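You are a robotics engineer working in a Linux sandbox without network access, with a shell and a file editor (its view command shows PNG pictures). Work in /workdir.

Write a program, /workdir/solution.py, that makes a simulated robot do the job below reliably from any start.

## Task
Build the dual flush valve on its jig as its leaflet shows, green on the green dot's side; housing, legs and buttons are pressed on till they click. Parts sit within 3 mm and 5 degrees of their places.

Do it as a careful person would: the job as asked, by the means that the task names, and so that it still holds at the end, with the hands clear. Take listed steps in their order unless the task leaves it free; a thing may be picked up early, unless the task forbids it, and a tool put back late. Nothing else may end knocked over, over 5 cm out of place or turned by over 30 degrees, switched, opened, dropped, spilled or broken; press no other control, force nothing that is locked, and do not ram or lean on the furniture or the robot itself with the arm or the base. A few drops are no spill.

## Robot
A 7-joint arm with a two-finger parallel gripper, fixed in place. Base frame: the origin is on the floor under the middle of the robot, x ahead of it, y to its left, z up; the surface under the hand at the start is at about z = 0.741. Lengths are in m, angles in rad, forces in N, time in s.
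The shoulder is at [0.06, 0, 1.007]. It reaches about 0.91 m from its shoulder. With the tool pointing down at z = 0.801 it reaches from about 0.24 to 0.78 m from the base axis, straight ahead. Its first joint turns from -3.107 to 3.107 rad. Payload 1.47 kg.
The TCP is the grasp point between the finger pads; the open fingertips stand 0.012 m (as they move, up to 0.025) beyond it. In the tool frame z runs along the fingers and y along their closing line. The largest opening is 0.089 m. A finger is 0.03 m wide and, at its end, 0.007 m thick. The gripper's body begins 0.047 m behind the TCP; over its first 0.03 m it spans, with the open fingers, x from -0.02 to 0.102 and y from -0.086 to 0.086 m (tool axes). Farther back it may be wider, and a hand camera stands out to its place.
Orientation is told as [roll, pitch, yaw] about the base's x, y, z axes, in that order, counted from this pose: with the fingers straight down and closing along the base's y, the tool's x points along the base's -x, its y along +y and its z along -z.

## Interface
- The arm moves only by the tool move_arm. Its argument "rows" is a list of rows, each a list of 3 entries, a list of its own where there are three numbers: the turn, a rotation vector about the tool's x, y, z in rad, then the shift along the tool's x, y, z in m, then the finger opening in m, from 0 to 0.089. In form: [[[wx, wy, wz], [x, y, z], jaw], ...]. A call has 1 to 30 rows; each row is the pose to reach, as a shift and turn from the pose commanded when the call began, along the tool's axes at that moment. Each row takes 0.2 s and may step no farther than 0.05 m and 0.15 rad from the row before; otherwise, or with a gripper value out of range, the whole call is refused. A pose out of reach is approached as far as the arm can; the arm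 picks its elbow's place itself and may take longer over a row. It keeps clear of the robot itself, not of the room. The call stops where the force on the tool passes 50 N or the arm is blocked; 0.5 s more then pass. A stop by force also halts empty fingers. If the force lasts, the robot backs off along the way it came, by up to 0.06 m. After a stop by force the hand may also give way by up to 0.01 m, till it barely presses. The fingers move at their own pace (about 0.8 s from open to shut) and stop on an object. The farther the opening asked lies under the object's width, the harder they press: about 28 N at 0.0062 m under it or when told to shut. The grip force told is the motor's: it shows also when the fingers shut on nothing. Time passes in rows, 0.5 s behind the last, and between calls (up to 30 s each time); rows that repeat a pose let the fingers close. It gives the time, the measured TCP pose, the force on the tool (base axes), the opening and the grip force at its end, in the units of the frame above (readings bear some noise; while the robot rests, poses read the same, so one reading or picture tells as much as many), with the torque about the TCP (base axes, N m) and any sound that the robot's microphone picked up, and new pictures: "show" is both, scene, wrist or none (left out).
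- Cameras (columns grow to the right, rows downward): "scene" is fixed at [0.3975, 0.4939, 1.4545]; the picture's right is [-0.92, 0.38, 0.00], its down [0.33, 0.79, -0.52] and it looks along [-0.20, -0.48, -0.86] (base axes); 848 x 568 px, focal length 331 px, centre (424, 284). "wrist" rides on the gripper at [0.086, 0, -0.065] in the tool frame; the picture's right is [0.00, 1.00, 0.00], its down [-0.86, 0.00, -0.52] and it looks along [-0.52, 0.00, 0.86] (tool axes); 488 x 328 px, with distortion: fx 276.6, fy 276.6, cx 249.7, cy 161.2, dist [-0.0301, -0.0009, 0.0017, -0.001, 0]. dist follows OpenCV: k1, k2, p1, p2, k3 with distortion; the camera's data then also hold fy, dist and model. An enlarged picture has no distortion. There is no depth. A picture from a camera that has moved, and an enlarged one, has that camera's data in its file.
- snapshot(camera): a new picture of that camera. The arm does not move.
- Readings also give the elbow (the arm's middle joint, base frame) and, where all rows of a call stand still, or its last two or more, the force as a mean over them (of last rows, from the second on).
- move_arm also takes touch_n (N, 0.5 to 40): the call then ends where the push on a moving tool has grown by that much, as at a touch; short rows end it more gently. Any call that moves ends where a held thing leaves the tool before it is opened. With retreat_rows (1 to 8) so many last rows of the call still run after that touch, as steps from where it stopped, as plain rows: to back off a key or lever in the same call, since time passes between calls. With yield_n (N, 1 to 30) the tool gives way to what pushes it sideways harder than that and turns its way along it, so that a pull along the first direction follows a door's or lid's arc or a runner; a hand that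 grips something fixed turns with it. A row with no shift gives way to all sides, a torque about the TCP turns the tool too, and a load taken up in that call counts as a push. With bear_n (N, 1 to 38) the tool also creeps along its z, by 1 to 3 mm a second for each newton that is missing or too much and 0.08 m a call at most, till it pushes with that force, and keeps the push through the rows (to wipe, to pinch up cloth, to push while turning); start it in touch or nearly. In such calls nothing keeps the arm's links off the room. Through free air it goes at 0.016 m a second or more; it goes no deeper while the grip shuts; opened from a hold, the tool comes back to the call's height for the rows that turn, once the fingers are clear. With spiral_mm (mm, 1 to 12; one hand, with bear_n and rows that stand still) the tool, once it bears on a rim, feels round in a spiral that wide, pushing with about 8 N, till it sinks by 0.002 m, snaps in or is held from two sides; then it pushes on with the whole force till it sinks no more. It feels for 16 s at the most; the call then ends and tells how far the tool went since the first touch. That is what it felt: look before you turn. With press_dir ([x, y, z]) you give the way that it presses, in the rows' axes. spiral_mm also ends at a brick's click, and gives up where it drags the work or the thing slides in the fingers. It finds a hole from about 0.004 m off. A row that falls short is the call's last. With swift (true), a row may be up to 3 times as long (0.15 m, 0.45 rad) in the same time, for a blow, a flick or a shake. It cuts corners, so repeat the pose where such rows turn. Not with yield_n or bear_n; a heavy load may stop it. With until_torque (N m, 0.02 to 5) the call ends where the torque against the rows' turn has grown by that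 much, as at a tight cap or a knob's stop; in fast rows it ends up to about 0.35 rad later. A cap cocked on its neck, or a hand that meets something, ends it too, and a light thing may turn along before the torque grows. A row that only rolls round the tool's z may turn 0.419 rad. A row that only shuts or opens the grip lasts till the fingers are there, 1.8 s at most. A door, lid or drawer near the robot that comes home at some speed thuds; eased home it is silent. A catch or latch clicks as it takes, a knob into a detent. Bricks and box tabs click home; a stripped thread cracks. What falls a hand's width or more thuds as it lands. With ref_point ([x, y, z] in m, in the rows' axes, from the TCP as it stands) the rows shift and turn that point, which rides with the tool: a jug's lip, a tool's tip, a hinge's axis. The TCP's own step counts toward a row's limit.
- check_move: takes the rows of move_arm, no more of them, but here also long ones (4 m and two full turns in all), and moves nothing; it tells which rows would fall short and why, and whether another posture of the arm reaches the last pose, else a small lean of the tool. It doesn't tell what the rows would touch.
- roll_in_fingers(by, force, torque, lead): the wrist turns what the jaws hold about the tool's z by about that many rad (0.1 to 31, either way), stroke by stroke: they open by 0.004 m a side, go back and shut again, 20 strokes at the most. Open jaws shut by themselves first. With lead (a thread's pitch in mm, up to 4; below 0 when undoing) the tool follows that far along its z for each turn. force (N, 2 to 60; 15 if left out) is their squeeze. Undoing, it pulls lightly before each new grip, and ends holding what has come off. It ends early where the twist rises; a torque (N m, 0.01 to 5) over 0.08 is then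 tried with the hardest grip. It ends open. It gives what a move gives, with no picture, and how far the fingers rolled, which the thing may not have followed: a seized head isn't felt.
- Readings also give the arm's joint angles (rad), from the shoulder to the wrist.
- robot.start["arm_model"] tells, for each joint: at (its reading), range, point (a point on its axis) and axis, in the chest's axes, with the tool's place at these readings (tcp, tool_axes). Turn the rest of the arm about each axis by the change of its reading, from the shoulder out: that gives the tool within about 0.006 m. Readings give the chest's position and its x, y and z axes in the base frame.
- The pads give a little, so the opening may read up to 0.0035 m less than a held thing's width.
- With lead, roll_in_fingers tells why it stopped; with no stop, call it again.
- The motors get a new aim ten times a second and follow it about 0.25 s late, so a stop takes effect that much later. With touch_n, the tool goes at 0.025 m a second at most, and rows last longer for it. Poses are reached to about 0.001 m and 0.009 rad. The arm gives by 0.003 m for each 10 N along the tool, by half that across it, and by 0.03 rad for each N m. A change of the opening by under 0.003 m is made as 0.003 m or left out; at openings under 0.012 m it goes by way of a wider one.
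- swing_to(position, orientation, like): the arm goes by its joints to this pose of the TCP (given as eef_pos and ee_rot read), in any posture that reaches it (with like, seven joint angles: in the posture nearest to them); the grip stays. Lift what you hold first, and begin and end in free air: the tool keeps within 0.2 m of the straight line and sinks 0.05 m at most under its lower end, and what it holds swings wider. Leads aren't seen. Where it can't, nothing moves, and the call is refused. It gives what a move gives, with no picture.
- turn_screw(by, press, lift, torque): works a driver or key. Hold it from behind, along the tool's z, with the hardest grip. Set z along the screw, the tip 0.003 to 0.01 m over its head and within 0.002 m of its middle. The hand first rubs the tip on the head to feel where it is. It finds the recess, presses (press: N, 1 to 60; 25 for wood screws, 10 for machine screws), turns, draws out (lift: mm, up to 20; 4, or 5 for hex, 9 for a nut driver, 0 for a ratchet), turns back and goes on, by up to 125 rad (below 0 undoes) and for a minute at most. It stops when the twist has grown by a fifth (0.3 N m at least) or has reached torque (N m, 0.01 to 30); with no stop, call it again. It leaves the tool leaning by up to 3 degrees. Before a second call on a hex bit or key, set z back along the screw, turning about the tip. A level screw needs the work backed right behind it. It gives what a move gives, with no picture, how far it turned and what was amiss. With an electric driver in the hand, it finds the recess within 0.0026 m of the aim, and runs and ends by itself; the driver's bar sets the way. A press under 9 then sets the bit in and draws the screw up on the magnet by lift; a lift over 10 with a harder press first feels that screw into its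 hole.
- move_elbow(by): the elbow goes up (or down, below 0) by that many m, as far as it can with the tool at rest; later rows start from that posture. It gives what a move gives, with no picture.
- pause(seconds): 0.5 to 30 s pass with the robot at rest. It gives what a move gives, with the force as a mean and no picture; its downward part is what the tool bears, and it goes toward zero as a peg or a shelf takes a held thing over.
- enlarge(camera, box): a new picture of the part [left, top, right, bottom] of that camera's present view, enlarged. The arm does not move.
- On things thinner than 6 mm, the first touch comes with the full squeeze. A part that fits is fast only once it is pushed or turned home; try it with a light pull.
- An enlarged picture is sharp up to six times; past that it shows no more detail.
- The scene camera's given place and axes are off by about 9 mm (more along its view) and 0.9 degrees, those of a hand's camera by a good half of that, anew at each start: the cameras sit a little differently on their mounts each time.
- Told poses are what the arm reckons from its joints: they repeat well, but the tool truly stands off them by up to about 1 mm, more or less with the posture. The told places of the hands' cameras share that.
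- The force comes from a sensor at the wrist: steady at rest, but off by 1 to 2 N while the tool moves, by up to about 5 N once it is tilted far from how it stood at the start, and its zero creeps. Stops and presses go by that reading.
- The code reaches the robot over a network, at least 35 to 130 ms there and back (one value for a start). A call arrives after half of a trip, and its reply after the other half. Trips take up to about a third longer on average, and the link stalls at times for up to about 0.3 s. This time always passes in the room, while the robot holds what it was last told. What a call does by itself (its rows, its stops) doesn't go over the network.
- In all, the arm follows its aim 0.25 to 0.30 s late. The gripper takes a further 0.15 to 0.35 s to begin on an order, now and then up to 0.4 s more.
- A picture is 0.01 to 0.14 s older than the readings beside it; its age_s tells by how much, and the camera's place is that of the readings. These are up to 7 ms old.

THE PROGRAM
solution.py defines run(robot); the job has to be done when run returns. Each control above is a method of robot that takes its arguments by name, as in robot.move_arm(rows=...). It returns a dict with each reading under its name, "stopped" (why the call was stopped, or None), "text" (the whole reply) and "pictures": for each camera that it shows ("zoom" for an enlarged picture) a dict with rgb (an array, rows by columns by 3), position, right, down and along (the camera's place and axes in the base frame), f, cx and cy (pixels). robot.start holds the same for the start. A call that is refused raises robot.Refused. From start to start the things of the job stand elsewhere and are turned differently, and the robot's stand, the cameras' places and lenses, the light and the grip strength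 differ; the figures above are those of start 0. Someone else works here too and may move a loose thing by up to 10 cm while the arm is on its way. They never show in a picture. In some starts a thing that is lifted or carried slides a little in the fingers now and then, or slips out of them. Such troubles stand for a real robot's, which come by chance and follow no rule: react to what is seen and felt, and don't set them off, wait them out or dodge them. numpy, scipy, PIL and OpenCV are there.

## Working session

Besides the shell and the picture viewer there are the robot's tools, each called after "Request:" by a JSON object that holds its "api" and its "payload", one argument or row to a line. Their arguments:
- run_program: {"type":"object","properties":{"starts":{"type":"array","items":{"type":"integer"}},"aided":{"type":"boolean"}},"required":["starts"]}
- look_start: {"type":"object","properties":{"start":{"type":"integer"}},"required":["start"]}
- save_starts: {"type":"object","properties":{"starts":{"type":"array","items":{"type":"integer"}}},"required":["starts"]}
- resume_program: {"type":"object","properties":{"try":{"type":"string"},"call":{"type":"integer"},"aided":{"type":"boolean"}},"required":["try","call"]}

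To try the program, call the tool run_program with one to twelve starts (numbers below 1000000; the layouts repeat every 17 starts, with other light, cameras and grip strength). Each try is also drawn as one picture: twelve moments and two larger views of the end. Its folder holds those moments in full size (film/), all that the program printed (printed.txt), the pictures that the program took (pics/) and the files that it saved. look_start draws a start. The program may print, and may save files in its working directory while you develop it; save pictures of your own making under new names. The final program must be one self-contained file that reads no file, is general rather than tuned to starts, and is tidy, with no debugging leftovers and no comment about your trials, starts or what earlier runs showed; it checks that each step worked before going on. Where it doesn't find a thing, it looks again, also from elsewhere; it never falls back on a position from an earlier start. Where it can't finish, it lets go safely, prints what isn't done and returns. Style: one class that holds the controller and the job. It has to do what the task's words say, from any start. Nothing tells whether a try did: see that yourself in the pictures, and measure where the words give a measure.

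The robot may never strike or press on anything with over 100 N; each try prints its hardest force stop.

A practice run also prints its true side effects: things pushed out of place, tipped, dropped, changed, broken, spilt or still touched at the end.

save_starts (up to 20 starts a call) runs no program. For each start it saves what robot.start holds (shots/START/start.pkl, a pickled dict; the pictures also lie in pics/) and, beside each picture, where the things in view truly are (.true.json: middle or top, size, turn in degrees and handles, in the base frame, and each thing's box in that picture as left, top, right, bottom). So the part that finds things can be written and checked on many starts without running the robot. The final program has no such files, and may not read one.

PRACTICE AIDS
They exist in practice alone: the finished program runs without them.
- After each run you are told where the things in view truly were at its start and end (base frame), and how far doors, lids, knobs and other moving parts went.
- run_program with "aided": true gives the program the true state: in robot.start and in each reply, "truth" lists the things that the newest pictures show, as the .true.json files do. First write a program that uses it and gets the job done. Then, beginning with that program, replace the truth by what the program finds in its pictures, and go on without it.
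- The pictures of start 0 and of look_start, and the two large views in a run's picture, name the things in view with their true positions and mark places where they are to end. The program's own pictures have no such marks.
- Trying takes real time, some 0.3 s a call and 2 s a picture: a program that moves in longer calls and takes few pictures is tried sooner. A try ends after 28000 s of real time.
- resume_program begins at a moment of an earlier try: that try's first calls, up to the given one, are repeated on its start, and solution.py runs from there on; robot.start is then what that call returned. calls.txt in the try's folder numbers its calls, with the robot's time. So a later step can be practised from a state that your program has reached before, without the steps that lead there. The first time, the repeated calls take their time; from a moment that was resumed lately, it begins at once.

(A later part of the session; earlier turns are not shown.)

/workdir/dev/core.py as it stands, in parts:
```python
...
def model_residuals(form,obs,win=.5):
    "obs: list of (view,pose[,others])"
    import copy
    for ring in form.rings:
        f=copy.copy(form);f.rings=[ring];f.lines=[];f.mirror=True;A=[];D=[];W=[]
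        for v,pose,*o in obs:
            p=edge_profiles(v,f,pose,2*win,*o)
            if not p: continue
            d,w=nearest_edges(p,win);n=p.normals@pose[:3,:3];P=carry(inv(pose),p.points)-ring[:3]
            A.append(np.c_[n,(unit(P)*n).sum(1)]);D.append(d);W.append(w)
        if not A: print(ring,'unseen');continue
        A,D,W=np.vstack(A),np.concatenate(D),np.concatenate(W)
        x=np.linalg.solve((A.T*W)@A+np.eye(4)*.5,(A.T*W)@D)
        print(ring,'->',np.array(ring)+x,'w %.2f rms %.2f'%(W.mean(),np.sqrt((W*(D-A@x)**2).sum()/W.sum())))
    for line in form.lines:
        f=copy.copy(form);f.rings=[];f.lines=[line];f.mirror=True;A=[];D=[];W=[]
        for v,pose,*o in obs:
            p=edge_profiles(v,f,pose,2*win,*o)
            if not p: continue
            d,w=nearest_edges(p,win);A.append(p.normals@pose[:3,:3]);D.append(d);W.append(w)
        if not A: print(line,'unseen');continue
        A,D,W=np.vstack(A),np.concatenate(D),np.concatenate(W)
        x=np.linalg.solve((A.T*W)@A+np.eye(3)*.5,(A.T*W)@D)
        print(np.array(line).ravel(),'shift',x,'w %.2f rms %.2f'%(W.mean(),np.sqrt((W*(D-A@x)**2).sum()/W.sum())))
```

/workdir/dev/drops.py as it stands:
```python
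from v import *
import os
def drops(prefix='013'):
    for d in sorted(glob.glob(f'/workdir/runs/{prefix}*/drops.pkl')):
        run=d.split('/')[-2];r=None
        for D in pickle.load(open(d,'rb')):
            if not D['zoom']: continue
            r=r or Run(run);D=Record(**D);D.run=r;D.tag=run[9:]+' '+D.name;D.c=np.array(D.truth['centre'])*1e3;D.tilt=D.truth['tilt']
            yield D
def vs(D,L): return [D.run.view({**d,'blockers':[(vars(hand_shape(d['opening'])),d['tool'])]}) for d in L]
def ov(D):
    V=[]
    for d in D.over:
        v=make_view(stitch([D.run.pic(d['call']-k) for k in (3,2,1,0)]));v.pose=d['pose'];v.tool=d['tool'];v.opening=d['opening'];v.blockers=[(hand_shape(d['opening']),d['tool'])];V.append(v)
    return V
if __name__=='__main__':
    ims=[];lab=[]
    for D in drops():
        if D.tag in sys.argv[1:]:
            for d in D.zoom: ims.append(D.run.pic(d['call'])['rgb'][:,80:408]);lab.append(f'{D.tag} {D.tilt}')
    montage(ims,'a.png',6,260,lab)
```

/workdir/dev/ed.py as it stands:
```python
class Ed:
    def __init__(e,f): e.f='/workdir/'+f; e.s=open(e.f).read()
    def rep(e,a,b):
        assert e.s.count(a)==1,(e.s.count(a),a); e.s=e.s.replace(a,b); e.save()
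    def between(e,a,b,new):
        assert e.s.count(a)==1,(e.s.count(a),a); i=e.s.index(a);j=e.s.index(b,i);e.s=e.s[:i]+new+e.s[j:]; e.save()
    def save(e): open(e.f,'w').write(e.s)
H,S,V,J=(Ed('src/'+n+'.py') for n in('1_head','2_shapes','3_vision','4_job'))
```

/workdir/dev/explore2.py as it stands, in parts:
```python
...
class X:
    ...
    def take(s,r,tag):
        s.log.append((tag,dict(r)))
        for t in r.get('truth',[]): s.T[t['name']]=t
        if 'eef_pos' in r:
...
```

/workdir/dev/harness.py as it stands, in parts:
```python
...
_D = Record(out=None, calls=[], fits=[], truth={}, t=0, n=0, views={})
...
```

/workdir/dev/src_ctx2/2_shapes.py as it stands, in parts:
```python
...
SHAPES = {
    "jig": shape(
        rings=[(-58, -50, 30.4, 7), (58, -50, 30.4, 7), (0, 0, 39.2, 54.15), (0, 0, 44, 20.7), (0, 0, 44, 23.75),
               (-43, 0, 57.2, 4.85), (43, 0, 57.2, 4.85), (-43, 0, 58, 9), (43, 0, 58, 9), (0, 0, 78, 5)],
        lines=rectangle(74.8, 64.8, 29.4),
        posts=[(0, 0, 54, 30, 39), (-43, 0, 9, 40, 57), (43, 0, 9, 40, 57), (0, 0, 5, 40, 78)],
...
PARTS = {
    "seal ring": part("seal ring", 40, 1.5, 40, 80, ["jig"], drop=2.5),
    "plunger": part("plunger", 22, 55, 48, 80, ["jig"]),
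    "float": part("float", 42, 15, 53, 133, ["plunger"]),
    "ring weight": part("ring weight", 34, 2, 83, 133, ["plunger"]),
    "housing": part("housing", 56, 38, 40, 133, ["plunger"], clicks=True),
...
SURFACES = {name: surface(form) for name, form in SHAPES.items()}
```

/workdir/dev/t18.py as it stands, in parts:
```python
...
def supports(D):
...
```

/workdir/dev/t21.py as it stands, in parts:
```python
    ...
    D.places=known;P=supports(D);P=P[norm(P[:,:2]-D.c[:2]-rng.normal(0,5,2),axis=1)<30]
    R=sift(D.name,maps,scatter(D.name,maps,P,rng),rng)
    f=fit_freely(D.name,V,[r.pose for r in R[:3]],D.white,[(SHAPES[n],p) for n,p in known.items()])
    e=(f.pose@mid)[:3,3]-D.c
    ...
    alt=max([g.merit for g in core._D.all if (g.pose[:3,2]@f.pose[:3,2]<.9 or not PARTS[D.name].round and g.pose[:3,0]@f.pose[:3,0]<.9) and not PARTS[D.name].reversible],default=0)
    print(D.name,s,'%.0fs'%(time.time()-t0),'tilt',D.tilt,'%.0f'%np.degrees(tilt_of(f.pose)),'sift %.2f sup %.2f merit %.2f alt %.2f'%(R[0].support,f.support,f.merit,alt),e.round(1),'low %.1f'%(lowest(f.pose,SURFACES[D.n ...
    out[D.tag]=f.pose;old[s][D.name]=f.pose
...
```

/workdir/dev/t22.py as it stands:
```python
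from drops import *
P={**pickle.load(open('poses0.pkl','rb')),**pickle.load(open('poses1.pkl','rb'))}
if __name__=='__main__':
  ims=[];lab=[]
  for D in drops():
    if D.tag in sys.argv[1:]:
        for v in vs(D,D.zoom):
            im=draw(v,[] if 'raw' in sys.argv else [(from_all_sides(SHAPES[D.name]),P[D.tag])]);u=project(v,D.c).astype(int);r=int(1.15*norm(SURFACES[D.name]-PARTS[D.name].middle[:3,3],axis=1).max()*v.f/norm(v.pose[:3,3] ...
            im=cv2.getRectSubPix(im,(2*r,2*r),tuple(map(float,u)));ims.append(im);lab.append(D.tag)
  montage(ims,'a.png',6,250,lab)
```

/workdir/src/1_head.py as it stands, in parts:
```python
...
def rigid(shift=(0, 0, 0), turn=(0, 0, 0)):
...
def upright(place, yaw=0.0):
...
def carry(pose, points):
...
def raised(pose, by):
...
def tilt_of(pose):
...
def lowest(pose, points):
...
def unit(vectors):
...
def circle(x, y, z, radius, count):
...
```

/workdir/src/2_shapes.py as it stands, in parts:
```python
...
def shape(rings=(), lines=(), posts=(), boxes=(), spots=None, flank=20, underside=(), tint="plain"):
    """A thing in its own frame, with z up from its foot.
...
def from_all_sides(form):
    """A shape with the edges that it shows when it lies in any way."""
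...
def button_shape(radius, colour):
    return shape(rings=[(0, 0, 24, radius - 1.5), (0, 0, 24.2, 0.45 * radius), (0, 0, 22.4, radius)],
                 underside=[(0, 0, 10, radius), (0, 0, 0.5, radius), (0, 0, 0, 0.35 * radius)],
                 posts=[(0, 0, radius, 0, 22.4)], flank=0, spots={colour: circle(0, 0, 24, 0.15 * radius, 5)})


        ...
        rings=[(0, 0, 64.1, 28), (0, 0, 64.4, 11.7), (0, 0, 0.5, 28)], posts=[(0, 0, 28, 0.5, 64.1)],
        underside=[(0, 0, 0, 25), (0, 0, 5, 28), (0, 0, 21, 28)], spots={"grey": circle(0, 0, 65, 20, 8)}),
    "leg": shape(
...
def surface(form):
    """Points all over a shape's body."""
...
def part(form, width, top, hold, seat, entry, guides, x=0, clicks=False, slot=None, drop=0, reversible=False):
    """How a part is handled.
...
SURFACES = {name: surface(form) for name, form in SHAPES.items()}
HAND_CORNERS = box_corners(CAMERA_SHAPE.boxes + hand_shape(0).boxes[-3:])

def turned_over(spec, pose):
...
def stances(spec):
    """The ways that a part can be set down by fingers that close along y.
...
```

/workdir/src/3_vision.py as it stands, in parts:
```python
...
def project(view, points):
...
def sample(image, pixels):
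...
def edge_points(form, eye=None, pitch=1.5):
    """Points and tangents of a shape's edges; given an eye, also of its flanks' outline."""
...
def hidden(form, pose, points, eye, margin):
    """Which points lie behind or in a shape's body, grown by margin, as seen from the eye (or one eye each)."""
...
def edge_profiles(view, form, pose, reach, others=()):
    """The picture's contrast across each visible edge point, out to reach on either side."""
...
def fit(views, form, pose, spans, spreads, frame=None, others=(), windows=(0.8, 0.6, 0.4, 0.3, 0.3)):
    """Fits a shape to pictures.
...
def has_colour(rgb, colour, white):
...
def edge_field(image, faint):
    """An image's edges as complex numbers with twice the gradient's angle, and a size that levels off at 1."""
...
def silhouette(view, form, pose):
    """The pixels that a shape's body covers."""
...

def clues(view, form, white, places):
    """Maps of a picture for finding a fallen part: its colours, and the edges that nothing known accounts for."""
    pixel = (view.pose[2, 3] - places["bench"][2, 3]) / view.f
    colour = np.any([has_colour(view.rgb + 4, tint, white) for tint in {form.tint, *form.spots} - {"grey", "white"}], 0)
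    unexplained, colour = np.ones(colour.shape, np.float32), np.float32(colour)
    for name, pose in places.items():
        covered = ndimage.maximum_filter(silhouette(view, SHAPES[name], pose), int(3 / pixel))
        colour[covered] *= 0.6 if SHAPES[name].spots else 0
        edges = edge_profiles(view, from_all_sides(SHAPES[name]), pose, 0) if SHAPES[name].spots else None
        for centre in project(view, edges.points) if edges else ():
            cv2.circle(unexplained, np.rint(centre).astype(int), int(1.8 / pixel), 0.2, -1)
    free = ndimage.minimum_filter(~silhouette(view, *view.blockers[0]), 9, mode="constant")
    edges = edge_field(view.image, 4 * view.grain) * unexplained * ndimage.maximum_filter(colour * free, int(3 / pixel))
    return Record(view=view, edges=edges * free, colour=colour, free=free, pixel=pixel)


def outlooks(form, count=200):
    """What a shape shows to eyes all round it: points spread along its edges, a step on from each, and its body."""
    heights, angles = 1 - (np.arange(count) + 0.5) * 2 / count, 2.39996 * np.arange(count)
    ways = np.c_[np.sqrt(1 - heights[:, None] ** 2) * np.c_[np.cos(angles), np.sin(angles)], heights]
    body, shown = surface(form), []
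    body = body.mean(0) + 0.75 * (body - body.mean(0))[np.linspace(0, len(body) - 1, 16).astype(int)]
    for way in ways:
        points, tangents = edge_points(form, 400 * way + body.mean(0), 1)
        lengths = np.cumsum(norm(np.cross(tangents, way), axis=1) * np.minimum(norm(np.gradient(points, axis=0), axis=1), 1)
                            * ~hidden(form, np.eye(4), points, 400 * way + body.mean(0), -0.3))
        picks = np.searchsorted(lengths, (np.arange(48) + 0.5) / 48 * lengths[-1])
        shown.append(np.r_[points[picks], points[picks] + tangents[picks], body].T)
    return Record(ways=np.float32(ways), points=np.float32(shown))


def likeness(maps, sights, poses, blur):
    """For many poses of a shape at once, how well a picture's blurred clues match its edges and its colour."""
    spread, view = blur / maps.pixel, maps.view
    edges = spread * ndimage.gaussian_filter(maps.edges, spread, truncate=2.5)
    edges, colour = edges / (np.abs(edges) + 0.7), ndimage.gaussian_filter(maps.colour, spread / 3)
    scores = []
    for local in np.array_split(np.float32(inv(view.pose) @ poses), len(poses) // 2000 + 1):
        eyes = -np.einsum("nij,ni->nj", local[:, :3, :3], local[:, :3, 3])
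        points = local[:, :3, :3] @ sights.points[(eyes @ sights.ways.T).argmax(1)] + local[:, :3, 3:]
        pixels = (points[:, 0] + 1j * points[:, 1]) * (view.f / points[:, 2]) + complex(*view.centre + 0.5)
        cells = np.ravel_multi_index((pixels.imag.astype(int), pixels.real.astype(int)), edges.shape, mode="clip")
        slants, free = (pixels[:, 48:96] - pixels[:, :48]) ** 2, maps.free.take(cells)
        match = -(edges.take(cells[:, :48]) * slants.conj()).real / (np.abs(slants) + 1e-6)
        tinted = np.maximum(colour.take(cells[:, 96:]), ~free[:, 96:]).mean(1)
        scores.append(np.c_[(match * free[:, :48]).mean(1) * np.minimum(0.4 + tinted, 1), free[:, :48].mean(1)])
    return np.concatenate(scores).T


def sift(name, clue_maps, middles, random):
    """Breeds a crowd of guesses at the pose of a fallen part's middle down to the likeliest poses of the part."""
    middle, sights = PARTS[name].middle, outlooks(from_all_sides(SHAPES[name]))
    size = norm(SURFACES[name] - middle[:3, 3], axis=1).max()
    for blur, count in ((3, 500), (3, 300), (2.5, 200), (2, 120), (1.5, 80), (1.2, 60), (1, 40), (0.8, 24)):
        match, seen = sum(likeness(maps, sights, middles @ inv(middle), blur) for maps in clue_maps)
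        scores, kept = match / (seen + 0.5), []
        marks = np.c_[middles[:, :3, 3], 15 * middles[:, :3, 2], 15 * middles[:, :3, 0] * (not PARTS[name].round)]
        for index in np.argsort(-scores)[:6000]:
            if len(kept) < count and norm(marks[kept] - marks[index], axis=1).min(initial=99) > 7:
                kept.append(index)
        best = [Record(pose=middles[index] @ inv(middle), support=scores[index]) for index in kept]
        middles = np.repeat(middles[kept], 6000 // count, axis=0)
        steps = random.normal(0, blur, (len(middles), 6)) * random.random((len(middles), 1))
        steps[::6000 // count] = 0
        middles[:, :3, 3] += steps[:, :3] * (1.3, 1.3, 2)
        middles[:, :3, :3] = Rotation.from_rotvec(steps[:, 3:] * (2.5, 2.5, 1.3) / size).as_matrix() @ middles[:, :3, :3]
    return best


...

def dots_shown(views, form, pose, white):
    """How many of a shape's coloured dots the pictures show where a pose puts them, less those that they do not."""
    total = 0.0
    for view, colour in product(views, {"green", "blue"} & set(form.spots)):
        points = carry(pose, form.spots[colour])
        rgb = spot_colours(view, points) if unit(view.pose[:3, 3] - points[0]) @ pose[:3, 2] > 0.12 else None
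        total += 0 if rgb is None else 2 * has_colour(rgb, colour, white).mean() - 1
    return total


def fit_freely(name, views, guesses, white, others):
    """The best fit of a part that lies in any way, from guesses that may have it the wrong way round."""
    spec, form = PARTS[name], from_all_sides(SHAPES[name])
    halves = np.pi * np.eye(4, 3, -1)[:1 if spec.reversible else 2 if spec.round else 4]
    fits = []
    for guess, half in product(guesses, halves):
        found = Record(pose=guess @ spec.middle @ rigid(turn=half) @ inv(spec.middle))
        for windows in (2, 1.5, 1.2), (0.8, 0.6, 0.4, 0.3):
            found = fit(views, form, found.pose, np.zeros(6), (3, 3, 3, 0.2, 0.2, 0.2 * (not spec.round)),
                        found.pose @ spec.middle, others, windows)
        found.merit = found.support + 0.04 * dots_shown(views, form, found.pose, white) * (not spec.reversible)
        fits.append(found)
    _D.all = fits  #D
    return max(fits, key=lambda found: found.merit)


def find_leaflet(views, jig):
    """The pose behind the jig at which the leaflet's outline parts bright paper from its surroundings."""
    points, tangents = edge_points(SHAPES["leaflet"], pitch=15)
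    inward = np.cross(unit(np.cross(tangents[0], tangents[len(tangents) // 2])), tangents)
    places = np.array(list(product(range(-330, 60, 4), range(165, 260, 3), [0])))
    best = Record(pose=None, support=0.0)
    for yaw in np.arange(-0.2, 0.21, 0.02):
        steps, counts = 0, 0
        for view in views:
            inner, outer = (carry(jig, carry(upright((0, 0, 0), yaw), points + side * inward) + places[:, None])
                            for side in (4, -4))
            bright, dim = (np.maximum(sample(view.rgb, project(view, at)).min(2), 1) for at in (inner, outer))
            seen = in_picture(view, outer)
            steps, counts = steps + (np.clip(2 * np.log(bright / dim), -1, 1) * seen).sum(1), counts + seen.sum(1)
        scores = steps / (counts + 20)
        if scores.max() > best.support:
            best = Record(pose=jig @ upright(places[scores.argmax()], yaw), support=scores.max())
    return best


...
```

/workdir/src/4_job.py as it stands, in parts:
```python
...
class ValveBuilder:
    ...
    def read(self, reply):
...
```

View /workdir/dev/a.png

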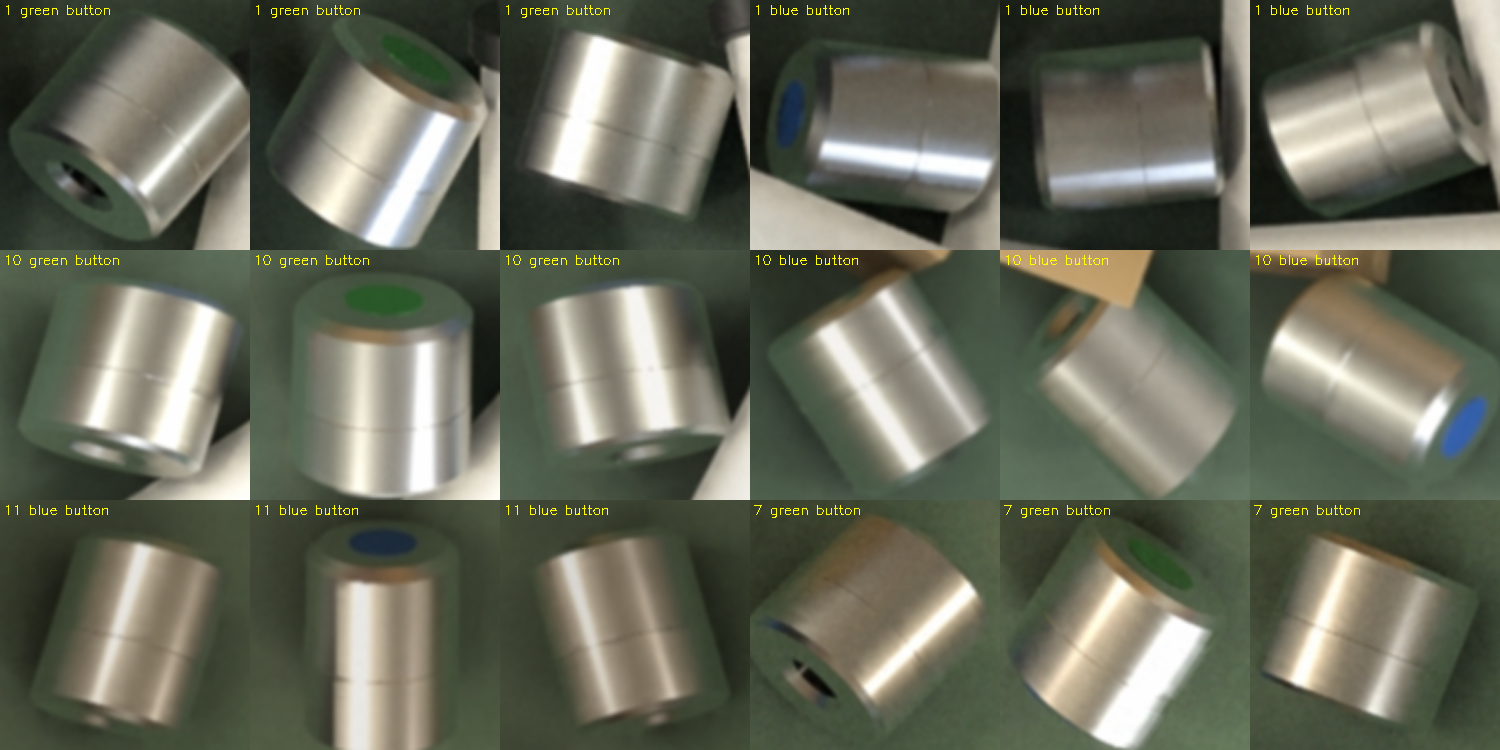

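```bash
cd /workdir/dev; python3 t22.py raw '1 bezel' '10 bezel' '11 bezel' '1 housing' '2 housing' '2 bridge'
```

```text
(no output)
```

View /workdir/dev/a.png

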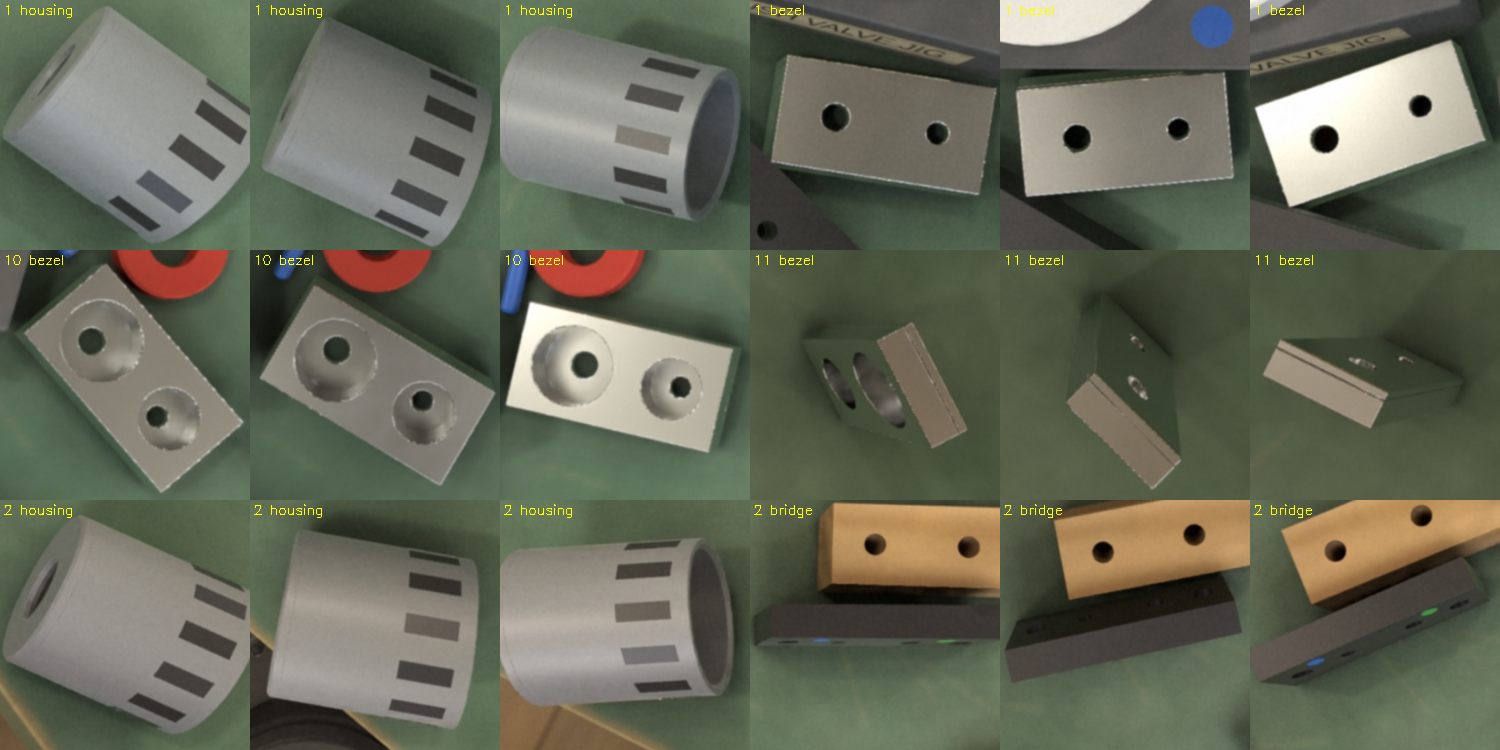

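```bash
cd /workdir/dev; python3 - <<'E'
from ed import *
V.between('def outlooks(','def likeness','''def outlooks(name, random, count=200):
    """What a part shows to eyes all round it: points along its edges, a step on from each, and points that face the eye.

    A mirror-bright post shows its own colour only over the middle of its width.
    """
    heights, angles = 1 - (np.arange(count) + 0.5) * 2 / count, 2.39996 * np.arange(count)
    ways = np.c_[np.sqrt(1 - heights[:, None] ** 2) * np.c_[np.cos(angles), np.sin(angles)], heights]
    form, outline = from_all_sides(SHAPES[name]), from_all_sides(SHAPES[name])
    outline.posts = np.reshape(form.posts, (-1, 5)) * (1, 1, 1 if SHAPES[name].flank else 0.72, 1, 1)
    hull, shown = ConvexHull(surface(form)), []
    facets = hull.points[hull.simplices]
    areas = norm(np.cross(facets[:, 1] - facets[:, 0], facets[:, 2] - facets[:, 0]), axis=1)
    for way in ways:
        eye = carry(PARTS[name].middle, 400 * way)
        points, tangents = edge_points(outline, eye, 0.6)
        picks = spread(norm(np.cross(tangents, way), axis=1) * ~hidden(form, np.eye(4), points, eye, -0.3)
                       + 1.0 * (np.abs(tangents[:, 2]) > 0.9) * (not SHAPES[name].flank and not form.lines), 48)
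        facing = facets[spread(areas * np.maximum(hull.equations[:, :3] @ way, 0) ** 6, 20)]
        body = np.einsum("nk,nkj->nj", random.dirichlet((1, 1, 1), 20), facing)
        shown.append(np.r_[points[picks], points[picks] + tangents[picks], body].T)
    return Record(ways=np.float32(ways), points=np.float32(shown))


''')
V.rep('def outlooks(','''def spread(weights, count):
    """Indices that are spread evenly by their weights."""
    return np.searchsorted(np.cumsum(weights), (np.arange(count) + 0.5) / count * np.sum(weights))


def restfulness(name, poses, table):
    """A factor that favours poses in which a part rests on the bench, the drilled block or the jig."""
    feet = (np.float32(poses[:, 2, :3]) @ np.float32(HULLS[name].T)).min(1) + poses[:, 2, 3] - table
    return 1 - np.minimum(np.abs(feet[:, None] - (0, 23, 30, 40)).min(1) ** 2 / 60, 0.25)


def outlooks(''')
V.rep('''    spread, view = blur / maps.pixel, maps.view
    edges = spread * ndimage.gaussian_filter(maps.edges, spread, truncate=2.5)
    edges, colour = edges / (np.abs(edges) + 0.7), ndimage.gaussian_filter(maps.colour, spread / 3)
''','''    sigma, view = blur / maps.pixel, maps.view
    edges = sigma * ndimage.gaussian_filter(maps.edges, sigma, truncate=2.5)
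    edges, colour = edges / (np.abs(edges) + 0.7), ndimage.gaussian_filter(maps.colour, sigma / 2)
''')
V.between('def sift(','def dots_shown','''def sift(name, clue_maps, middles, table, random):
    """Breeds a crowd of guesses at the pose of a fallen part's middle down to the likeliest poses of the part.

    Some guesses are kept for each side that the part may lie on.
    """
    spec, sights = PARTS[name], outlooks(name, random)
    size = norm(HULLS[name] - spec.middle[:3, 3], axis=1).max()
    for blur, count in ((3, 160), (3, 100), (2.5, 60), (2, 40), (1.5, 25), (1.2, 16), (1, 10), (0.8, 2)):
        poses = middles @ inv(spec.middle)
        match, seen = sum(likeness(maps, sights, poses, blur) for maps in clue_maps)
        scores = match / (seen + 0.5) * restfulness(name, poses, table)
        marks = np.c_[middles[:, :3, 3], 15 * middles[:, :3, 2], 15 * middles[:, :3, 0] * (not spec.round)]
        sides, kept = np.abs(middles[:, 2, :3]).argmax(1), ([], [], [])
        for index in np.argsort(-scores):
            kin = kept[sides[index]]
            if len(kin) < count and norm(marks[kin] - marks[index], axis=1).min(initial=99) > 7:
                kin.append(index)
        kept = sorted(sum(kept, []), key=lambda index: -scores[index])
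        middles = np.repeat(middles[kept], 2000 // count, axis=0)
        steps = random.normal(0, blur, (len(middles), 6)) * random.random((len(middles), 1))
        steps[::2000 // count] = 0
        middles[:, :3, 3] += steps[:, :3] * (1.3, 1.3, 2)
        middles[:, :3, :3] = Rotation.from_rotvec(steps[:, 3:] * (2.5, 2.5, 1.3) / size).as_matrix() @ middles[:, :3, :3]
    _D.scores = scores[kept]  #D
    return poses[kept]


def scatter(name, clue_maps, supports, random, count=80000):
    """Poses of a part's middle as it might lie or lean on the supporting points, most where clues are dense."""
    spec, promise = PARTS[name], 1e-9
    for maps in clue_maps:
        density = ndimage.uniform_filter(np.abs(maps.edges) ** 3, int((spec.width + 8) / maps.pixel), mode="constant")
        pixels = project(maps.view, supports + (0, 0, min(spec.width, spec.top) / 2))
        promise = np.maximum(promise, ndimage.map_coordinates(density, pixels.T[::-1], order=0))
    rests = np.array([stance.pose[:3, :3] for stance in stances(spec)])
    leans = random.normal(0, 0.4, (count, 3)) * (random.random((count, 1)) < 0.4)
    middles = np.tile(np.eye(4), (count, 1, 1))
    middles[:, :3, :3] = (Rotation.from_rotvec(np.outer(random.uniform(-np.pi, np.pi, count), (0, 0, 1)))
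                          * Rotation.from_rotvec(leans)).as_matrix() @ random.choice(rests, count)
    middles[:, :3, 3] = supports[spread(np.float64(promise), count)] + random.normal(0, 1, (count, 3))
    middles[:, 2, 3] -= (np.float32(middles[:, 2, :3]) @ np.float32(HULLS[name] - spec.middle[:3, 3]).T).min(1)
    return middles


''')
V.between('def fit_freely(','def find_leaflet','''def fit_freely(name, views, guesses, white, table, others):
    """The best fit of a part that lies in any way, from guesses that may have it the wrong way round."""
    spec, form = PARTS[name], from_all_sides(SHAPES[name])
    halves = np.pi * np.eye(4, 3, -1)[:1 if spec.reversible else 2 if spec.round else 4]
    fits = []
    for guess, half in product(guesses, halves):
        found = Record(pose=guess @ spec.middle @ rigid(turn=half) @ inv(spec.middle))
        for windows in (1.5, 1), (0.7, 0.5, 0.3):
            found = fit(views, form, found.pose, np.zeros(6), (3, 3, 3, 0.2, 0.2, 0.2 * (not spec.round)),
                        found.pose @ spec.middle, others, windows)
        fits.append(found)
    for found in fits:
        evidence = (found.support - 0.3) * np.sqrt(found.count / (fits[0].count + 1))
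        dots = 0 if spec.reversible else dots_shown(views, form, found.pose, white)
        found.merit = (0.3 + evidence + 0.04 * dots) * restfulness(name, found.pose[None], table)[0]
    _D.all = fits  #D
    return max(fits, key=lambda found: found.merit)


''')
S.rep('HAND_CORNERS =','HULLS = {name: SURFACES[name][ConvexHull(SURFACES[name]).vertices] for name in PARTS}\nHAND_CORNERS =')
s=open('t21.py').read()
s=s.replace("P,rng),rng)","P,rng),D.table,rng)").replace("[r.pose for r in R[:3]],D.white,","R,D.white,D.table,").replace("R[0].support","core._D.scores[0]")
open('t21.py','w').write(s)
E
export OMP_NUM_THREADS=1 OPENBLAS_NUM_THREADS=1; (python3 t21.py 0 2 > o0.txt &  python3 t21.py 1 2 > o1.txt; wait); cat > bad.py <<'E'
import sys,re,numpy as np
for l in sorted(open('o0.txt').readlines()+open('o1.txt').readlines()):
    e=np.array(re.search(r'\[(.*)\]',l)[1].split(),float);a,b=map(int,re.search(r'tilt (\d+) (\d+)',l).groups());rev='alt 0.00' in l
    m,alt=map(float,re.search(r'merit (\S+) alt (\S+)',l).groups())
    bad=np.linalg.norm(e)>2.6 or min(abs(a-b),abs(180-a-b) if rev else 999)>3
    if bad or m-alt<.04 or m<.55 or any(k in l for k in sys.argv[1:]): print('BAD'*bool(bad),' '.join(l.split()))
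E
python3 bad.py button bezel
```

```text
 bezel 1 5s tilt 180 179 sift 0.39 sup 0.71 merit 0.71 alt 0.70 [-0.1 -0.4 0.1] low 0.2
 bezel 10 5s tilt 0 0 sift 0.47 sup 0.69 merit 0.69 alt 0.66 [-0.1 -0.9 0.2] low -0.4
BAD bezel 11 5s tilt 90 109 sift 0.21 sup 0.37 merit 0.36 alt 0.36 [-12.6 2.8 0.6] low 0.5
 blue button 1 3s tilt 90 87 sift 0.36 sup 0.63 merit 0.67 alt 0.50 [0.2 0.3 0.6] low 0.1
 blue button 10 2s tilt 90 89 sift 0.27 sup 0.65 merit 0.69 alt 0.50 [-0.5 -1.6 0.2] low 0.1
 blue button 11 3s tilt 90 87 sift 0.26 sup 0.64 merit 0.69 alt 0.56 [-0.3 -0.9 0.2] low 0.3
BAD blue button 7 2s tilt 0 13 sift 0.28 sup 0.51 merit 0.61 alt 0.46 [-1.3 3.7 0.2] low -1.5
 first leg 2 3s tilt 91 91 sift 0.35 sup 0.57 merit 0.55 alt 0.52 [-1.2 1.5 1.6] low 1.4
 float 2 2s tilt 23 23 sift 0.53 sup 0.53 merit 0.53 alt 0.00 [-0.3 -0.1 -0. ] low 0.6
 green button 1 3s tilt 90 89 sift 0.24 sup 0.63 merit 0.64 alt 0.47 [ 0.6 -0.3 0.8] low 0.3
BAD green button 10 2s tilt 90 162 sift 0.26 sup 0.45 merit 0.44 alt 0.43 [-0.3 -5.7 2.1] low 0.1
 green button 11 3s tilt 0 0 sift 0.34 sup 0.78 merit 0.89 alt 0.57 [-0.4 -0.7 0.2] low 0.9
 green button 7 3s tilt 90 91 sift 0.23 sup 0.58 merit 0.61 alt 0.37 [-1.1 0.8 -0.4] low 0.3
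 housing 1 4s tilt 90 91 sift 0.37 sup 0.54 merit 0.54 alt 0.54 [ 0.5 -0.6 0.8] low 0.5
 housing 2 4s tilt 90 88 sift 0.37 sup 0.46 merit 0.47 alt 0.44 [-1.3 0.6 0.9] low -0.2
 seal ring 2 2s tilt 141 142 sift 0.45 sup 0.53 merit 0.53 alt 0.00 [-0.7 0.1 0.3] low 0.1
```

```bash
cd /workdir/dev; sed -i 's/f.mirror=True/f.flank=0/g' core.py; cat > t23.py <<'E'
from t22 import *
for name,tags in [('housing',['1','2']),('plunger',['1','10','11','2']),('float',['1','2']),('green button',['1','7']),('blue button',['1','10','11']),('first leg',['11','5','10']),('bridge',['11','5','7']),('bezel',['1'])]:
    obs=[]
    for D in drops():
        if D.name==name and D.tag.split()[0] in tags:
            p=P[D.tag];V=vs(D,D.zoom)
            if name=='housing':
                f=shape(rings=[(0,0,z,28) for z in (8,12,16)],posts=SHAPES[name].posts,flank=0)
                p=max([p,turned_over(PARTS[name],p)],key=lambda p:sum(np.abs(np.diff(sample(v.rgb,project(v,edge_profiles(v,f,p,0).points)[None])[0],axis=0)).mean() for v in V));print('flipped',p is not P[D.tag])
            obs+=[(v,p) for v in V]
    f=from_all_sides(SHAPES[name]);f.lines=[];print(name);model_residuals(f,obs,1.2)
E
python3 t23.py | sed 's/  */ /g'
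```

```text
flipped False
flipped False
housing
(0, 0, 64.1, 28) -> [-0.02 -0.17 64.23 27.78] w 0.80 rms 0.52
(0, 0, 64.4, 11.7) -> [ 0.06 -0.39 64.39 11.28] w 0.79 rms 0.46
(0, 0, 0.5, 28) -> [ 0.05 0.02 0.24 27.78] w 0.89 rms 0.40
(0, 0, 0, 25) -> [ 0.25 0.61 -0.07 24.97] w 0.87 rms 0.46
(0, 0, 5, 28) -> [-0.12 0.05 5.6 28.03] w 0.60 rms 0.57
(0, 0, 21, 28) -> [ 0.04 0.05 20.98 28.04] w 0.55 rms 0.58
plunger
(0, 0, 83.6, 11) -> [-0.17 0.01 83.64 11.03] w 0.91 rms 0.39
(0, 0, 85, 5.55) -> [-0.25 0.14 85.15 5.94] w 0.93 rms 0.34
(0, 0, 4.5, 20) -> [-0.01 -0.03 4.84 20.06] w 0.91 rms 0.32
(0, 0, 0.5, 20) -> [-0.03 -0.02 0.04 20.07] w 0.91 rms 0.28
(0, 0, 0, 6.5) -> [-0.05 -0.02 0.03 6.93] w 0.87 rms 0.26
float
(0, 0, 29.1, 21) -> [ 0.06 -0.11 29.15 21.01] w 0.93 rms 0.36
(0, 0, 28.5, 11.6) -> [ 0.24 -0. 28.67 11.61] w 0.91 rms 0.39
(0, 0, 1, 21) -> [ 0.09 -0.21 0.81 21.13] w 0.84 rms 0.44
(0, 0, 0, 13) -> [-0.38 0.12 -0.11 13.24] w 0.85 rms 0.26
(0, 0, 30, 13) -> [ 0.01 -0.05 30.06 12.88] w 0.87 rms 0.36
green button
(0, 0, 24, 12.0) -> [-0.01 -0.1 23.89 11.83] w 0.84 rms 0.37
(0, 0, 24.2, 6.075) -> [ 0.57 -0.08 24.13 5.94] w 0.90 rms 0.30
(0, 0, 22.4, 13.5) -> [-0.24 -0.02 22.52 13.48] w 0.79 rms 0.38
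(0, 0, 10, 13.5) -> [-0.14 -0.15 9.95 13.61] w 0.75 rms 0.33
(0, 0, 0.5, 13.5) -> [ 0.05 -0.17 0.62 13.35] w 0.83 rms 0.39
(0, 0, 0, 4.725) -> [-0.38 0.11 -0.05 5.14] w 0.84 rms 0.48
blue button
(0, 0, 24, 8.5) -> [ 0.08 -0.09 23.79 8.17] w 0.84 rms 0.37
(0, 0, 24.2, 4.5) -> [-0.14 -0.06 24.09 4.48] w 0.94 rms 0.30
(0, 0, 22.4, 10) -> [-0.02 -0.04 22.42 9.92] w 0.88 rms 0.32
(0, 0, 10, 10) -> [ 0.06 0.01 9.99 10.06] w 0.82 rms 0.35
(0, 0, 0.5, 10) -> [ 0.17 -0.05 0.58 10.09] w 0.89 rms 0.31
(0, 0, 0, 3.5) -> [ 0.19 -0.06 0.23 3.42] w 0.89 rms 0.42
first leg
(0, 0, 120, 2.5) -> [ -0.1 -0.06 120. 2.36] w 0.92 rms 0.41
(0, 0, 118, 4.5) -> [ -0.02 0.07 118.05 4.65] w 0.86 rms 0.50
(0, 0, 101.4, 7) -> [ -0. -0.02 101.49 7.06] w 0.91 rms 0.35
(0, 0, 20, 7) -> [-0.05 -0.02 20.34 7.08] w 0.85 rms 0.49
(0, 0, 19.6, 9) -> [-0.21 -0. 19.96 8.94] w 0.83 rms 0.45
(0, 0, 15.4, 9) -> [-0.17 0.08 15.02 8.81] w 0.86 rms 0.38
(0, 0, 2, 4.5) -> [0.21 0.07 1.64 4.33] w 0.73 rms 0.63
bridge
(-43, 0, 16, 5.05) unseen
(43, 0, 16, 5.05) unseen
(-18, 0, 16, 4.5) unseen
(18, 0, 16, 3.5) unseen
(-30, -11, 16.2, 4) unseen
(30, -11, 16.2, 4) unseen
(-43, 0, 0, 5.05) -> [-42.95 -0.04 -0.09 5. ] w 0.98 rms 0.16
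(43, 0, 0, 5.05) -> [42.96 -0.03 -0.12 4.99] w 0.98 rms 0.18
(-18, 0, 0, 4.5) -> [-17.98 -0.03 -0.1 4.39] w 0.98 rms 0.16
(18, 0, 0, 3.5) -> [18. -0.04 -0.09 3.39] w 0.98 rms 0.17
bezel
(-18, 0, 13, 14.5) unseen
(18, 0, 13, 11) unseen
(-18, 0, 3, 4.6) unseen
(18, 0, 3, 3.6) unseen
(-18, 0, 0, 4.7) -> [-17.53 -0.02 0.28 4.66] w 0.90 rms 0.34
(18, 0, 0, 3.7) -> [18.35 0.03 0.3 3.71] w 0.92 rms 0.34
```

```bash
cd /workdir/dev; python3 - <<'E'
from ed import *
S.rep('(0, 0, 5, 28), (0, 0, 21, 28)','(0, 0, 5.6, 28), (0, 0, 21, 28)');S.rep('(0, 0, 0, 6.5)','(0, 0, 0, 6.9)');S.rep('0.35 * radius','radius / 2 - 1.6')
S.rep('HULLS = {name: SURFACES[name][ConvexHull(SURFACES[name]).vertices] for name in PARTS}','HULLS = {name: ConvexHull(SURFACES[name][ConvexHull(SURFACES[name]).vertices]) for name in PARTS}')
V.between('def clues(','def find_leaflet','''def clues(view, name, white, places):
    """Maps of a picture for finding a fallen part: its colours, and the edges that nothing known accounts for."""
    pixel, form = (view.pose[2, 3] - places["bench"][2, 3]) / view.f, SHAPES[name]
    colours = np.float32([has_colour(view.rgb + 4, colour, white) for colour in (form.tint, *dots_of(form))])
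    unexplained = np.ones_like(colours[0])
    for other, pose in places.items():
        covered = ndimage.maximum_filter(silhouette(view, SHAPES[other], pose), int(3 / pixel))
        colours[:, covered] *= 0.6 if SHAPES[other].spots else 0
        edges = edge_profiles(view, from_all_sides(SHAPES[other]), pose, 0) if SHAPES[other].spots else None
        for centre in project(view, edges.points) if edges else ():
            cv2.circle(unexplained, np.rint(centre).astype(int), int(1.8 / pixel), 0.2, -1)
    free = ndimage.minimum_filter(~silhouette(view, *view.blockers[0]), 9, mode="constant")
    beside = ndimage.maximum_filter(colours.max(0) * free, int(3 / pixel))
    edges = edge_field(view.image, 4 * view.grain) * unexplained * beside * free
    return Record(view=view, edges=edges, colours=colours, free=free, pixel=pixel)


def dots_of(form):
    return [colour for colour in ("green", "blue") if colour in form.spots and colour != form.tint]


def spread(weights, count):
    """Indices that are spread evenly by their weights."""
    return np.searchsorted(np.cumsum(weights), (np.arange(count) + 0.5) / count * np.sum(weights))


def outlooks(name, random, count=200):
    """What a part shows to eyes all round it.

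    For each eye: 48 points along its edges, a step on from each, 20 points that face the eye, and its dots.
    A mirror-bright post shows its own colour only over the middle of its width.
    """
    heights, angles = 1 - (np.arange(count) + 0.5) * 2 / count, 2.39996 * np.arange(count)
    ways = np.c_[np.sqrt(1 - heights[:, None] ** 2) * np.c_[np.cos(angles), np.sin(angles)], heights]
    form, outline, hull = from_all_sides(SHAPES[name]), from_all_sides(SHAPES[name]), HULLS[name]
    mirror_post = form.posts and not SHAPES[name].flank
    outline.posts = np.reshape(form.posts, (-1, 5)) * (1, 1, 0.72 if mirror_post else 1, 1, 1)
    facets, shown = hull.points[hull.simplices], []
    areas = norm(np.cross(facets[:, 1] - facets[:, 0], facets[:, 2] - facets[:, 0]), axis=1)
    dots = [form.spots[colour].mean(0) for colour in dots_of(form)]
    for way in ways:
        eye = carry(PARTS[name].middle, 400 * way)
        points, tangents = edge_points(outline, None if mirror_post and abs(way[2]) > 0.8 else eye, 0.6)
        seen = ~hidden(form, np.eye(4), points, eye, -0.3) | (tangents[:, 2] > 0.9) & bool(mirror_post)
        picks = spread(norm(np.cross(tangents, way), axis=1) * seen, 48)
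        facing = facets[spread(areas * np.maximum(hull.equations[:, :3] @ way, 0) ** 6, 20)]
        body = np.einsum("nk,nkj->nj", random.dirichlet((1, 1, 1), 20), facing)
        shown.append(np.vstack([points[picks], points[picks] + tangents[picks], body, *dots]).T)
    return Record(ways=np.float32(ways), points=np.float32(shown))


def likeness(clue_maps, sights, poses, blur):
    """For many poses of a part at once, how well the pictures' blurred clues match its edges and its colours."""
    total, seen = np.zeros((2, len(poses)))
    for maps in clue_maps:
        sigma, view = blur / maps.pixel, maps.view
        edges = sigma * ndimage.gaussian_filter(maps.edges, sigma, truncate=2.5)
        edges, tint = edges / (np.abs(edges) + 0.7), ndimage.gaussian_filter(maps.colours[0], sigma / 2)
        dots = [ndimage.maximum_filter(colour, int(sigma) + 1) for colour in maps.colours[1:]]
        for batch in np.array_split(np.arange(len(poses)), len(poses) // 2000 + 1):
            local = np.float32(inv(view.pose) @ poses[batch])
            eyes = unit(-np.einsum("nij,ni->nj", local[:, :3, :3], local[:, :3, 3]))
            points = local[:, :3, :3] @ sights.points[(eyes @ sights.ways.T).argmax(1)] + local[:, :3, 3:]
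            pixels = (points[:, 0] + 1j * points[:, 1]) * (view.f / points[:, 2]) + complex(*view.centre + 0.5)
            cells = np.ravel_multi_index((pixels.imag.astype(int), pixels.real.astype(int)), tint.shape, mode="clip")
            slants, free = (pixels[:, 48:96] - pixels[:, :48]) ** 2, maps.free.take(cells)
            match = -(edges.take(cells[:, :48]) * slants.conj()).real / (np.abs(slants) + 1e-6)
            tinted = np.maximum(tint.take(cells[:, 96:116]), ~free[:, 96:116]).mean(1)
            total[batch] += (match * free[:, :48]).mean(1) * np.minimum(0.4 + tinted, 1)
            seen[batch] += free[:, :48].mean(1)
            for index, dot in enumerate(dots, 116):
                total[batch] += 0.12 * (dot.take(cells[:, index]) - 0.5) * free[:, index] * (eyes[:, 2] > 0.12)
    return total / (seen + 0.5)


def hovering(name, poses, table):
    """How far a part in these poses is above the nearest level that it can rest on: bench, block or jig."""
    feet = (np.float32(poses[:, 2, :3]) @ np.float32(HULLS[name].points.T)).min(1) + poses[:, 2, 3] - table
    gaps = feet[:, None] - (0, 23, 30, 40)
    return gaps[np.arange(len(gaps)), np.abs(gaps).argmin(1)]


def restfulness(name, poses, table):
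    return 1 - np.minimum(hovering(name, poses, table) ** 2 / 60, 0.25)


def laid_flat(name, pose, table):
    """The nearest pose in which a part rests on one of its sides."""
    middle, planes = PARTS[name].middle, HULLS[name].equations
    side = planes[np.argmax(planes[:, :3] @ pose[2, :3] / (planes @ middle[:, 3])), :3]
    axis = np.cross(side, -pose[2, :3])
    pose = pose @ middle @ rigid(turn=unit(axis) * np.arctan2(norm(axis), -side @ pose[2, :3])) @ inv(middle)
    return raised(pose, -hovering(name, pose[None], table)[0])


def scatter(name, clue_maps, supports, random, count=80000):
    """Poses of a part as it might lie or lean on the supporting points, most of them where clues are dense."""
    spec, promise = PARTS[name], np.full(len(supports), 1e-9)
    for maps in clue_maps:
        density = ndimage.uniform_filter(np.abs(maps.edges) ** 3, int((spec.width + 8) / maps.pixel), mode="constant")
        pixels = project(maps.view, supports + (0, 0, min(spec.width, spec.top) / 2))
        promise = np.maximum(promise, ndimage.map_coordinates(density, pixels.T[::-1], order=0))
    rests = np.array([stance.pose[:3, :3] for stance in stances(spec)])
    leans = random.normal(0, 0.4, (count, 3)) * (random.random((count, 1)) < 0.4)
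    middles = np.tile(np.eye(4), (count, 1, 1))
    middles[:, :3, :3] = (Rotation.from_rotvec(np.outer(random.uniform(-np.pi, np.pi, count), (0, 0, 1)))
                          * Rotation.from_rotvec(leans)).as_matrix() @ random.choice(rests, count)
    middles[:, :3, 3] = supports[spread(promise, count)] + random.normal(0, 1, (count, 3))
    middles[:, 2, 3] -= (np.float32(middles[:, 2, :3]) @ np.float32(HULLS[name].points - spec.middle[:3, 3]).T).min(1)
    return middles @ inv(spec.middle)


def sift(name, poses, judge, random):
    """Breeds a crowd of guesses at a part's pose down to the best few for each side that it may lie on."""
    spec = PARTS[name]
    size = norm(HULLS[name].points - spec.middle[:3, 3], axis=1).max()
    for blur, count in ((3, 160), (3, 100), (2.5, 60), (2, 40), (1.5, 25), (1.2, 16), (1, 10), (0.8, 2)):
        middles = poses @ spec.middle
        marks = np.c_[middles[:, :3, 3], 15 * middles[:, :3, 2], 15 * middles[:, :3, 0] * (not spec.round)]
        sides, kept = np.abs(middles[:, 2, :3]).argmax(1), ([], [], [])
        for index in np.argsort(-judge(poses, blur)):
            kin = kept[sides[index]]
            if len(kin) < count and norm(marks[kin] - marks[index], axis=1).min(initial=99) > 7:
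                kin.append(index)
        best, middles = poses[sum(kept, [])], np.repeat(middles[sum(kept, [])], 2000 // count, axis=0)
        steps = random.normal(0, blur, (len(middles), 6)) * random.random((len(middles), 1))
        steps[::2000 // count] = 0
        middles[:, :3, 3] += steps[:, :3] * (1.3, 1.3, 2)
        turns = Rotation.from_rotvec(steps[:, 3:] * (2.5, 2.5, 1.3) / size)
        middles[:, :3, :3] = turns.as_matrix() @ middles[:, :3, :3]
        poses = middles @ inv(spec.middle)
    return best


def fit_freely(name, views, pose, others, spans=(0, 0, 0, 0, 0, 0)):
    """Fits a part that may lie or lean in any way."""
    spec, form = PARTS[name], from_all_sides(SHAPES[name])
    level = upright((pose @ spec.middle)[:3, 3])
    pose = fit(views, form, pose, spans, (3, 3, 1, 0.05, 0.05, 0.2), level, others, (1.5, 1)).pose
    return fit(views, form, pose, np.zeros(6), (3, 3, 3, 0.2, 0.2, 0.2 * (not spec.round)), pose @ spec.middle, others,
               (0.8, 0.5, 0.3))


def find_fallen(name, views, supports, places, white):
    """The best fit of a part that lies in any way near the supporting points."""
    spec, table, random = PARTS[name], places["bench"][2, 3], np.random.default_rng(0)
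    clue_maps, sights = [clues(view, name, white, places) for view in views], outlooks(name, random)
    others = [(SHAPES[other], pose) for other, pose in places.items() if SHAPES[other].spots]

    def judge(poses, blur):
        return likeness(clue_maps, sights, poses, blur) * restfulness(name, poses, table)

    def best_of(fits):
        for found, score in zip(fits, judge(np.array([found.pose for found in fits]), 0.8)):
            found.merit = score + found.support * restfulness(name, found.pose[None], table)[0]
        _D.all = fits  #D
        return max(fits, key=lambda found: found.merit)

    guesses = sift(name, scatter(name, clue_maps, supports, random), judge, random)
    best = best_of([fit_freely(name, views, guess, others) for guess in guesses] + [
        fit_freely(name, views, laid_flat(name, guess, table), others, (6, 6, 0, 0, 0, 0.12)) for guess in guesses])
    return best_of([fit_freely(name, views, best.pose @ spec.middle @ rigid(turn=half) @ inv(spec.middle), others)
                    for half in np.pi * np.eye(4, 3, -1)])


''')
E
cat > t21.py <<'E'
from t18 import *
import core
out={};old={}
k,m=map(int,sys.argv[1:3])
for D in drops():
    s=D.tag.split()[0]
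    if m>1 and (s in('1','10'))!=k: continue
    if sys.argv[3:] and D.tag not in sys.argv[3:]: continue
    t0=time.time();V=vs(D,D.zoom);rng=np.random.default_rng(0);known={n:p for n,p in D.places.items() if n!=D.name};known.update(old.setdefault(s,{}))
    mid=PARTS[D.name].middle
    D.places=known;P=supports(D);P=P[norm(P[:,:2]-D.c[:2]-rng.normal(0,5,2),axis=1)<30]
    f=find_fallen(D.name,V,P,known,D.white)
    e=(f.pose@mid)[:3,3]-D.c
    alt=max([g.merit for g in core._D.all if g.pose[:3,2]@f.pose[:3,2]<.9 and not PARTS[D.name].reversible],default=0)
    print(D.name,s,'%.0fs'%(time.time()-t0),'tilt',D.tilt,'%.0f'%np.degrees(tilt_of(f.pose)),'sup %.2f merit %.2f alt %.2f'%(f.support,f.merit,alt),e.round(1),'low %.1f'%(lowest(f.pose,SURFACES[D.name])-D.table),flush=True)
    out[D.tag]=f.pose;old[s][D.name]=f.pose
if not sys.argv[3:]: pickle.dump(out,open(f'poses{k}.pkl','wb'))
E
sed -i 's/m<.55/m<.95/;s/m-alt<.04/m-alt<.08/' bad.py
export OMP_NUM_THREADS=1 OPENBLAS_NUM_THREADS=1; (python3 t21.py 0 2 > o0.txt &  python3 t21.py 1 2 > o1.txt; wait); python3 bad.py button bezel
```

```text
 bezel 1 3s tilt 180 180 sup 0.73 merit 1.10 alt 0.73 [-0.1 -0.4 0.3] low 0.6
 bezel 10 3s tilt 0 0 sup 0.70 merit 1.16 alt 1.13 [-0.1 -0.9 0.2] low -0.4
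BAD bezel 11 3s tilt 90 109 sup 0.36 merit 0.57 alt 0.50 [-13.4 -1. -0.5] low -0.7
 blue button 1 2s tilt 90 87 sup 0.64 merit 0.95 alt 0.73 [0.2 0.3 0.5] low 0.0
 blue button 10 2s tilt 90 91 sup 0.67 merit 0.94 alt 0.77 [-0.4 -1.3 0. ] low -0.1
 blue button 11 2s tilt 90 91 sup 0.67 merit 0.95 alt 0.73 [-0.7 -1.1 0.2] low 0.8
 blue button 7 2s tilt 0 0 sup 0.79 merit 1.16 alt 0.82 [-1.6 0.9 0.1] low 0.2
 bridge 2 4s tilt 90 90 sup 0.59 merit 0.94 alt 0.85 [-0.3 0.2 0.6] low 0.2
 first leg 1 3s tilt 0 0 sup 0.70 merit 0.94 alt 0.87 [0.1 0.1 0.9] low 3.0
 first leg 10 2s tilt 98 98 sup 0.71 merit 0.82 alt 0.62 [ 0.2 -0.8 1.3] low 36.7
 first leg 2 3s tilt 91 91 sup 0.59 merit 0.89 alt 0.68 [-0.3 0.9 -0.8] low -1.0
 green button 1 2s tilt 90 91 sup 0.68 merit 0.91 alt 0.66 [ 0.5 -0.3 0.8] low 0.3
 green button 10 2s tilt 90 91 sup 0.68 merit 0.91 alt 0.66 [-0.1 -0.6 0.7] low 0.2
 green button 11 2s tilt 0 0 sup 0.78 merit 1.19 alt 0.95 [-0.4 -0.7 0.2] low 0.9
 green button 7 2s tilt 90 89 sup 0.58 merit 0.82 alt 0.56 [-0.8 0.9 -0.5] low 0.1
 housing 1 4s tilt 90 89 sup 0.55 merit 0.92 alt 0.88 [-0.1 -0.1 0.9] low 0.5
 housing 2 4s tilt 90 90 sup 0.47 merit 0.84 alt 0.78 [-0.7 0.2 0.2] low -0.0
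BAD second leg 1 2s tilt 72 92 sup 0.67 merit 0.94 alt 0.89 [-18.8 -44.1 -36.5] low 0.2
```

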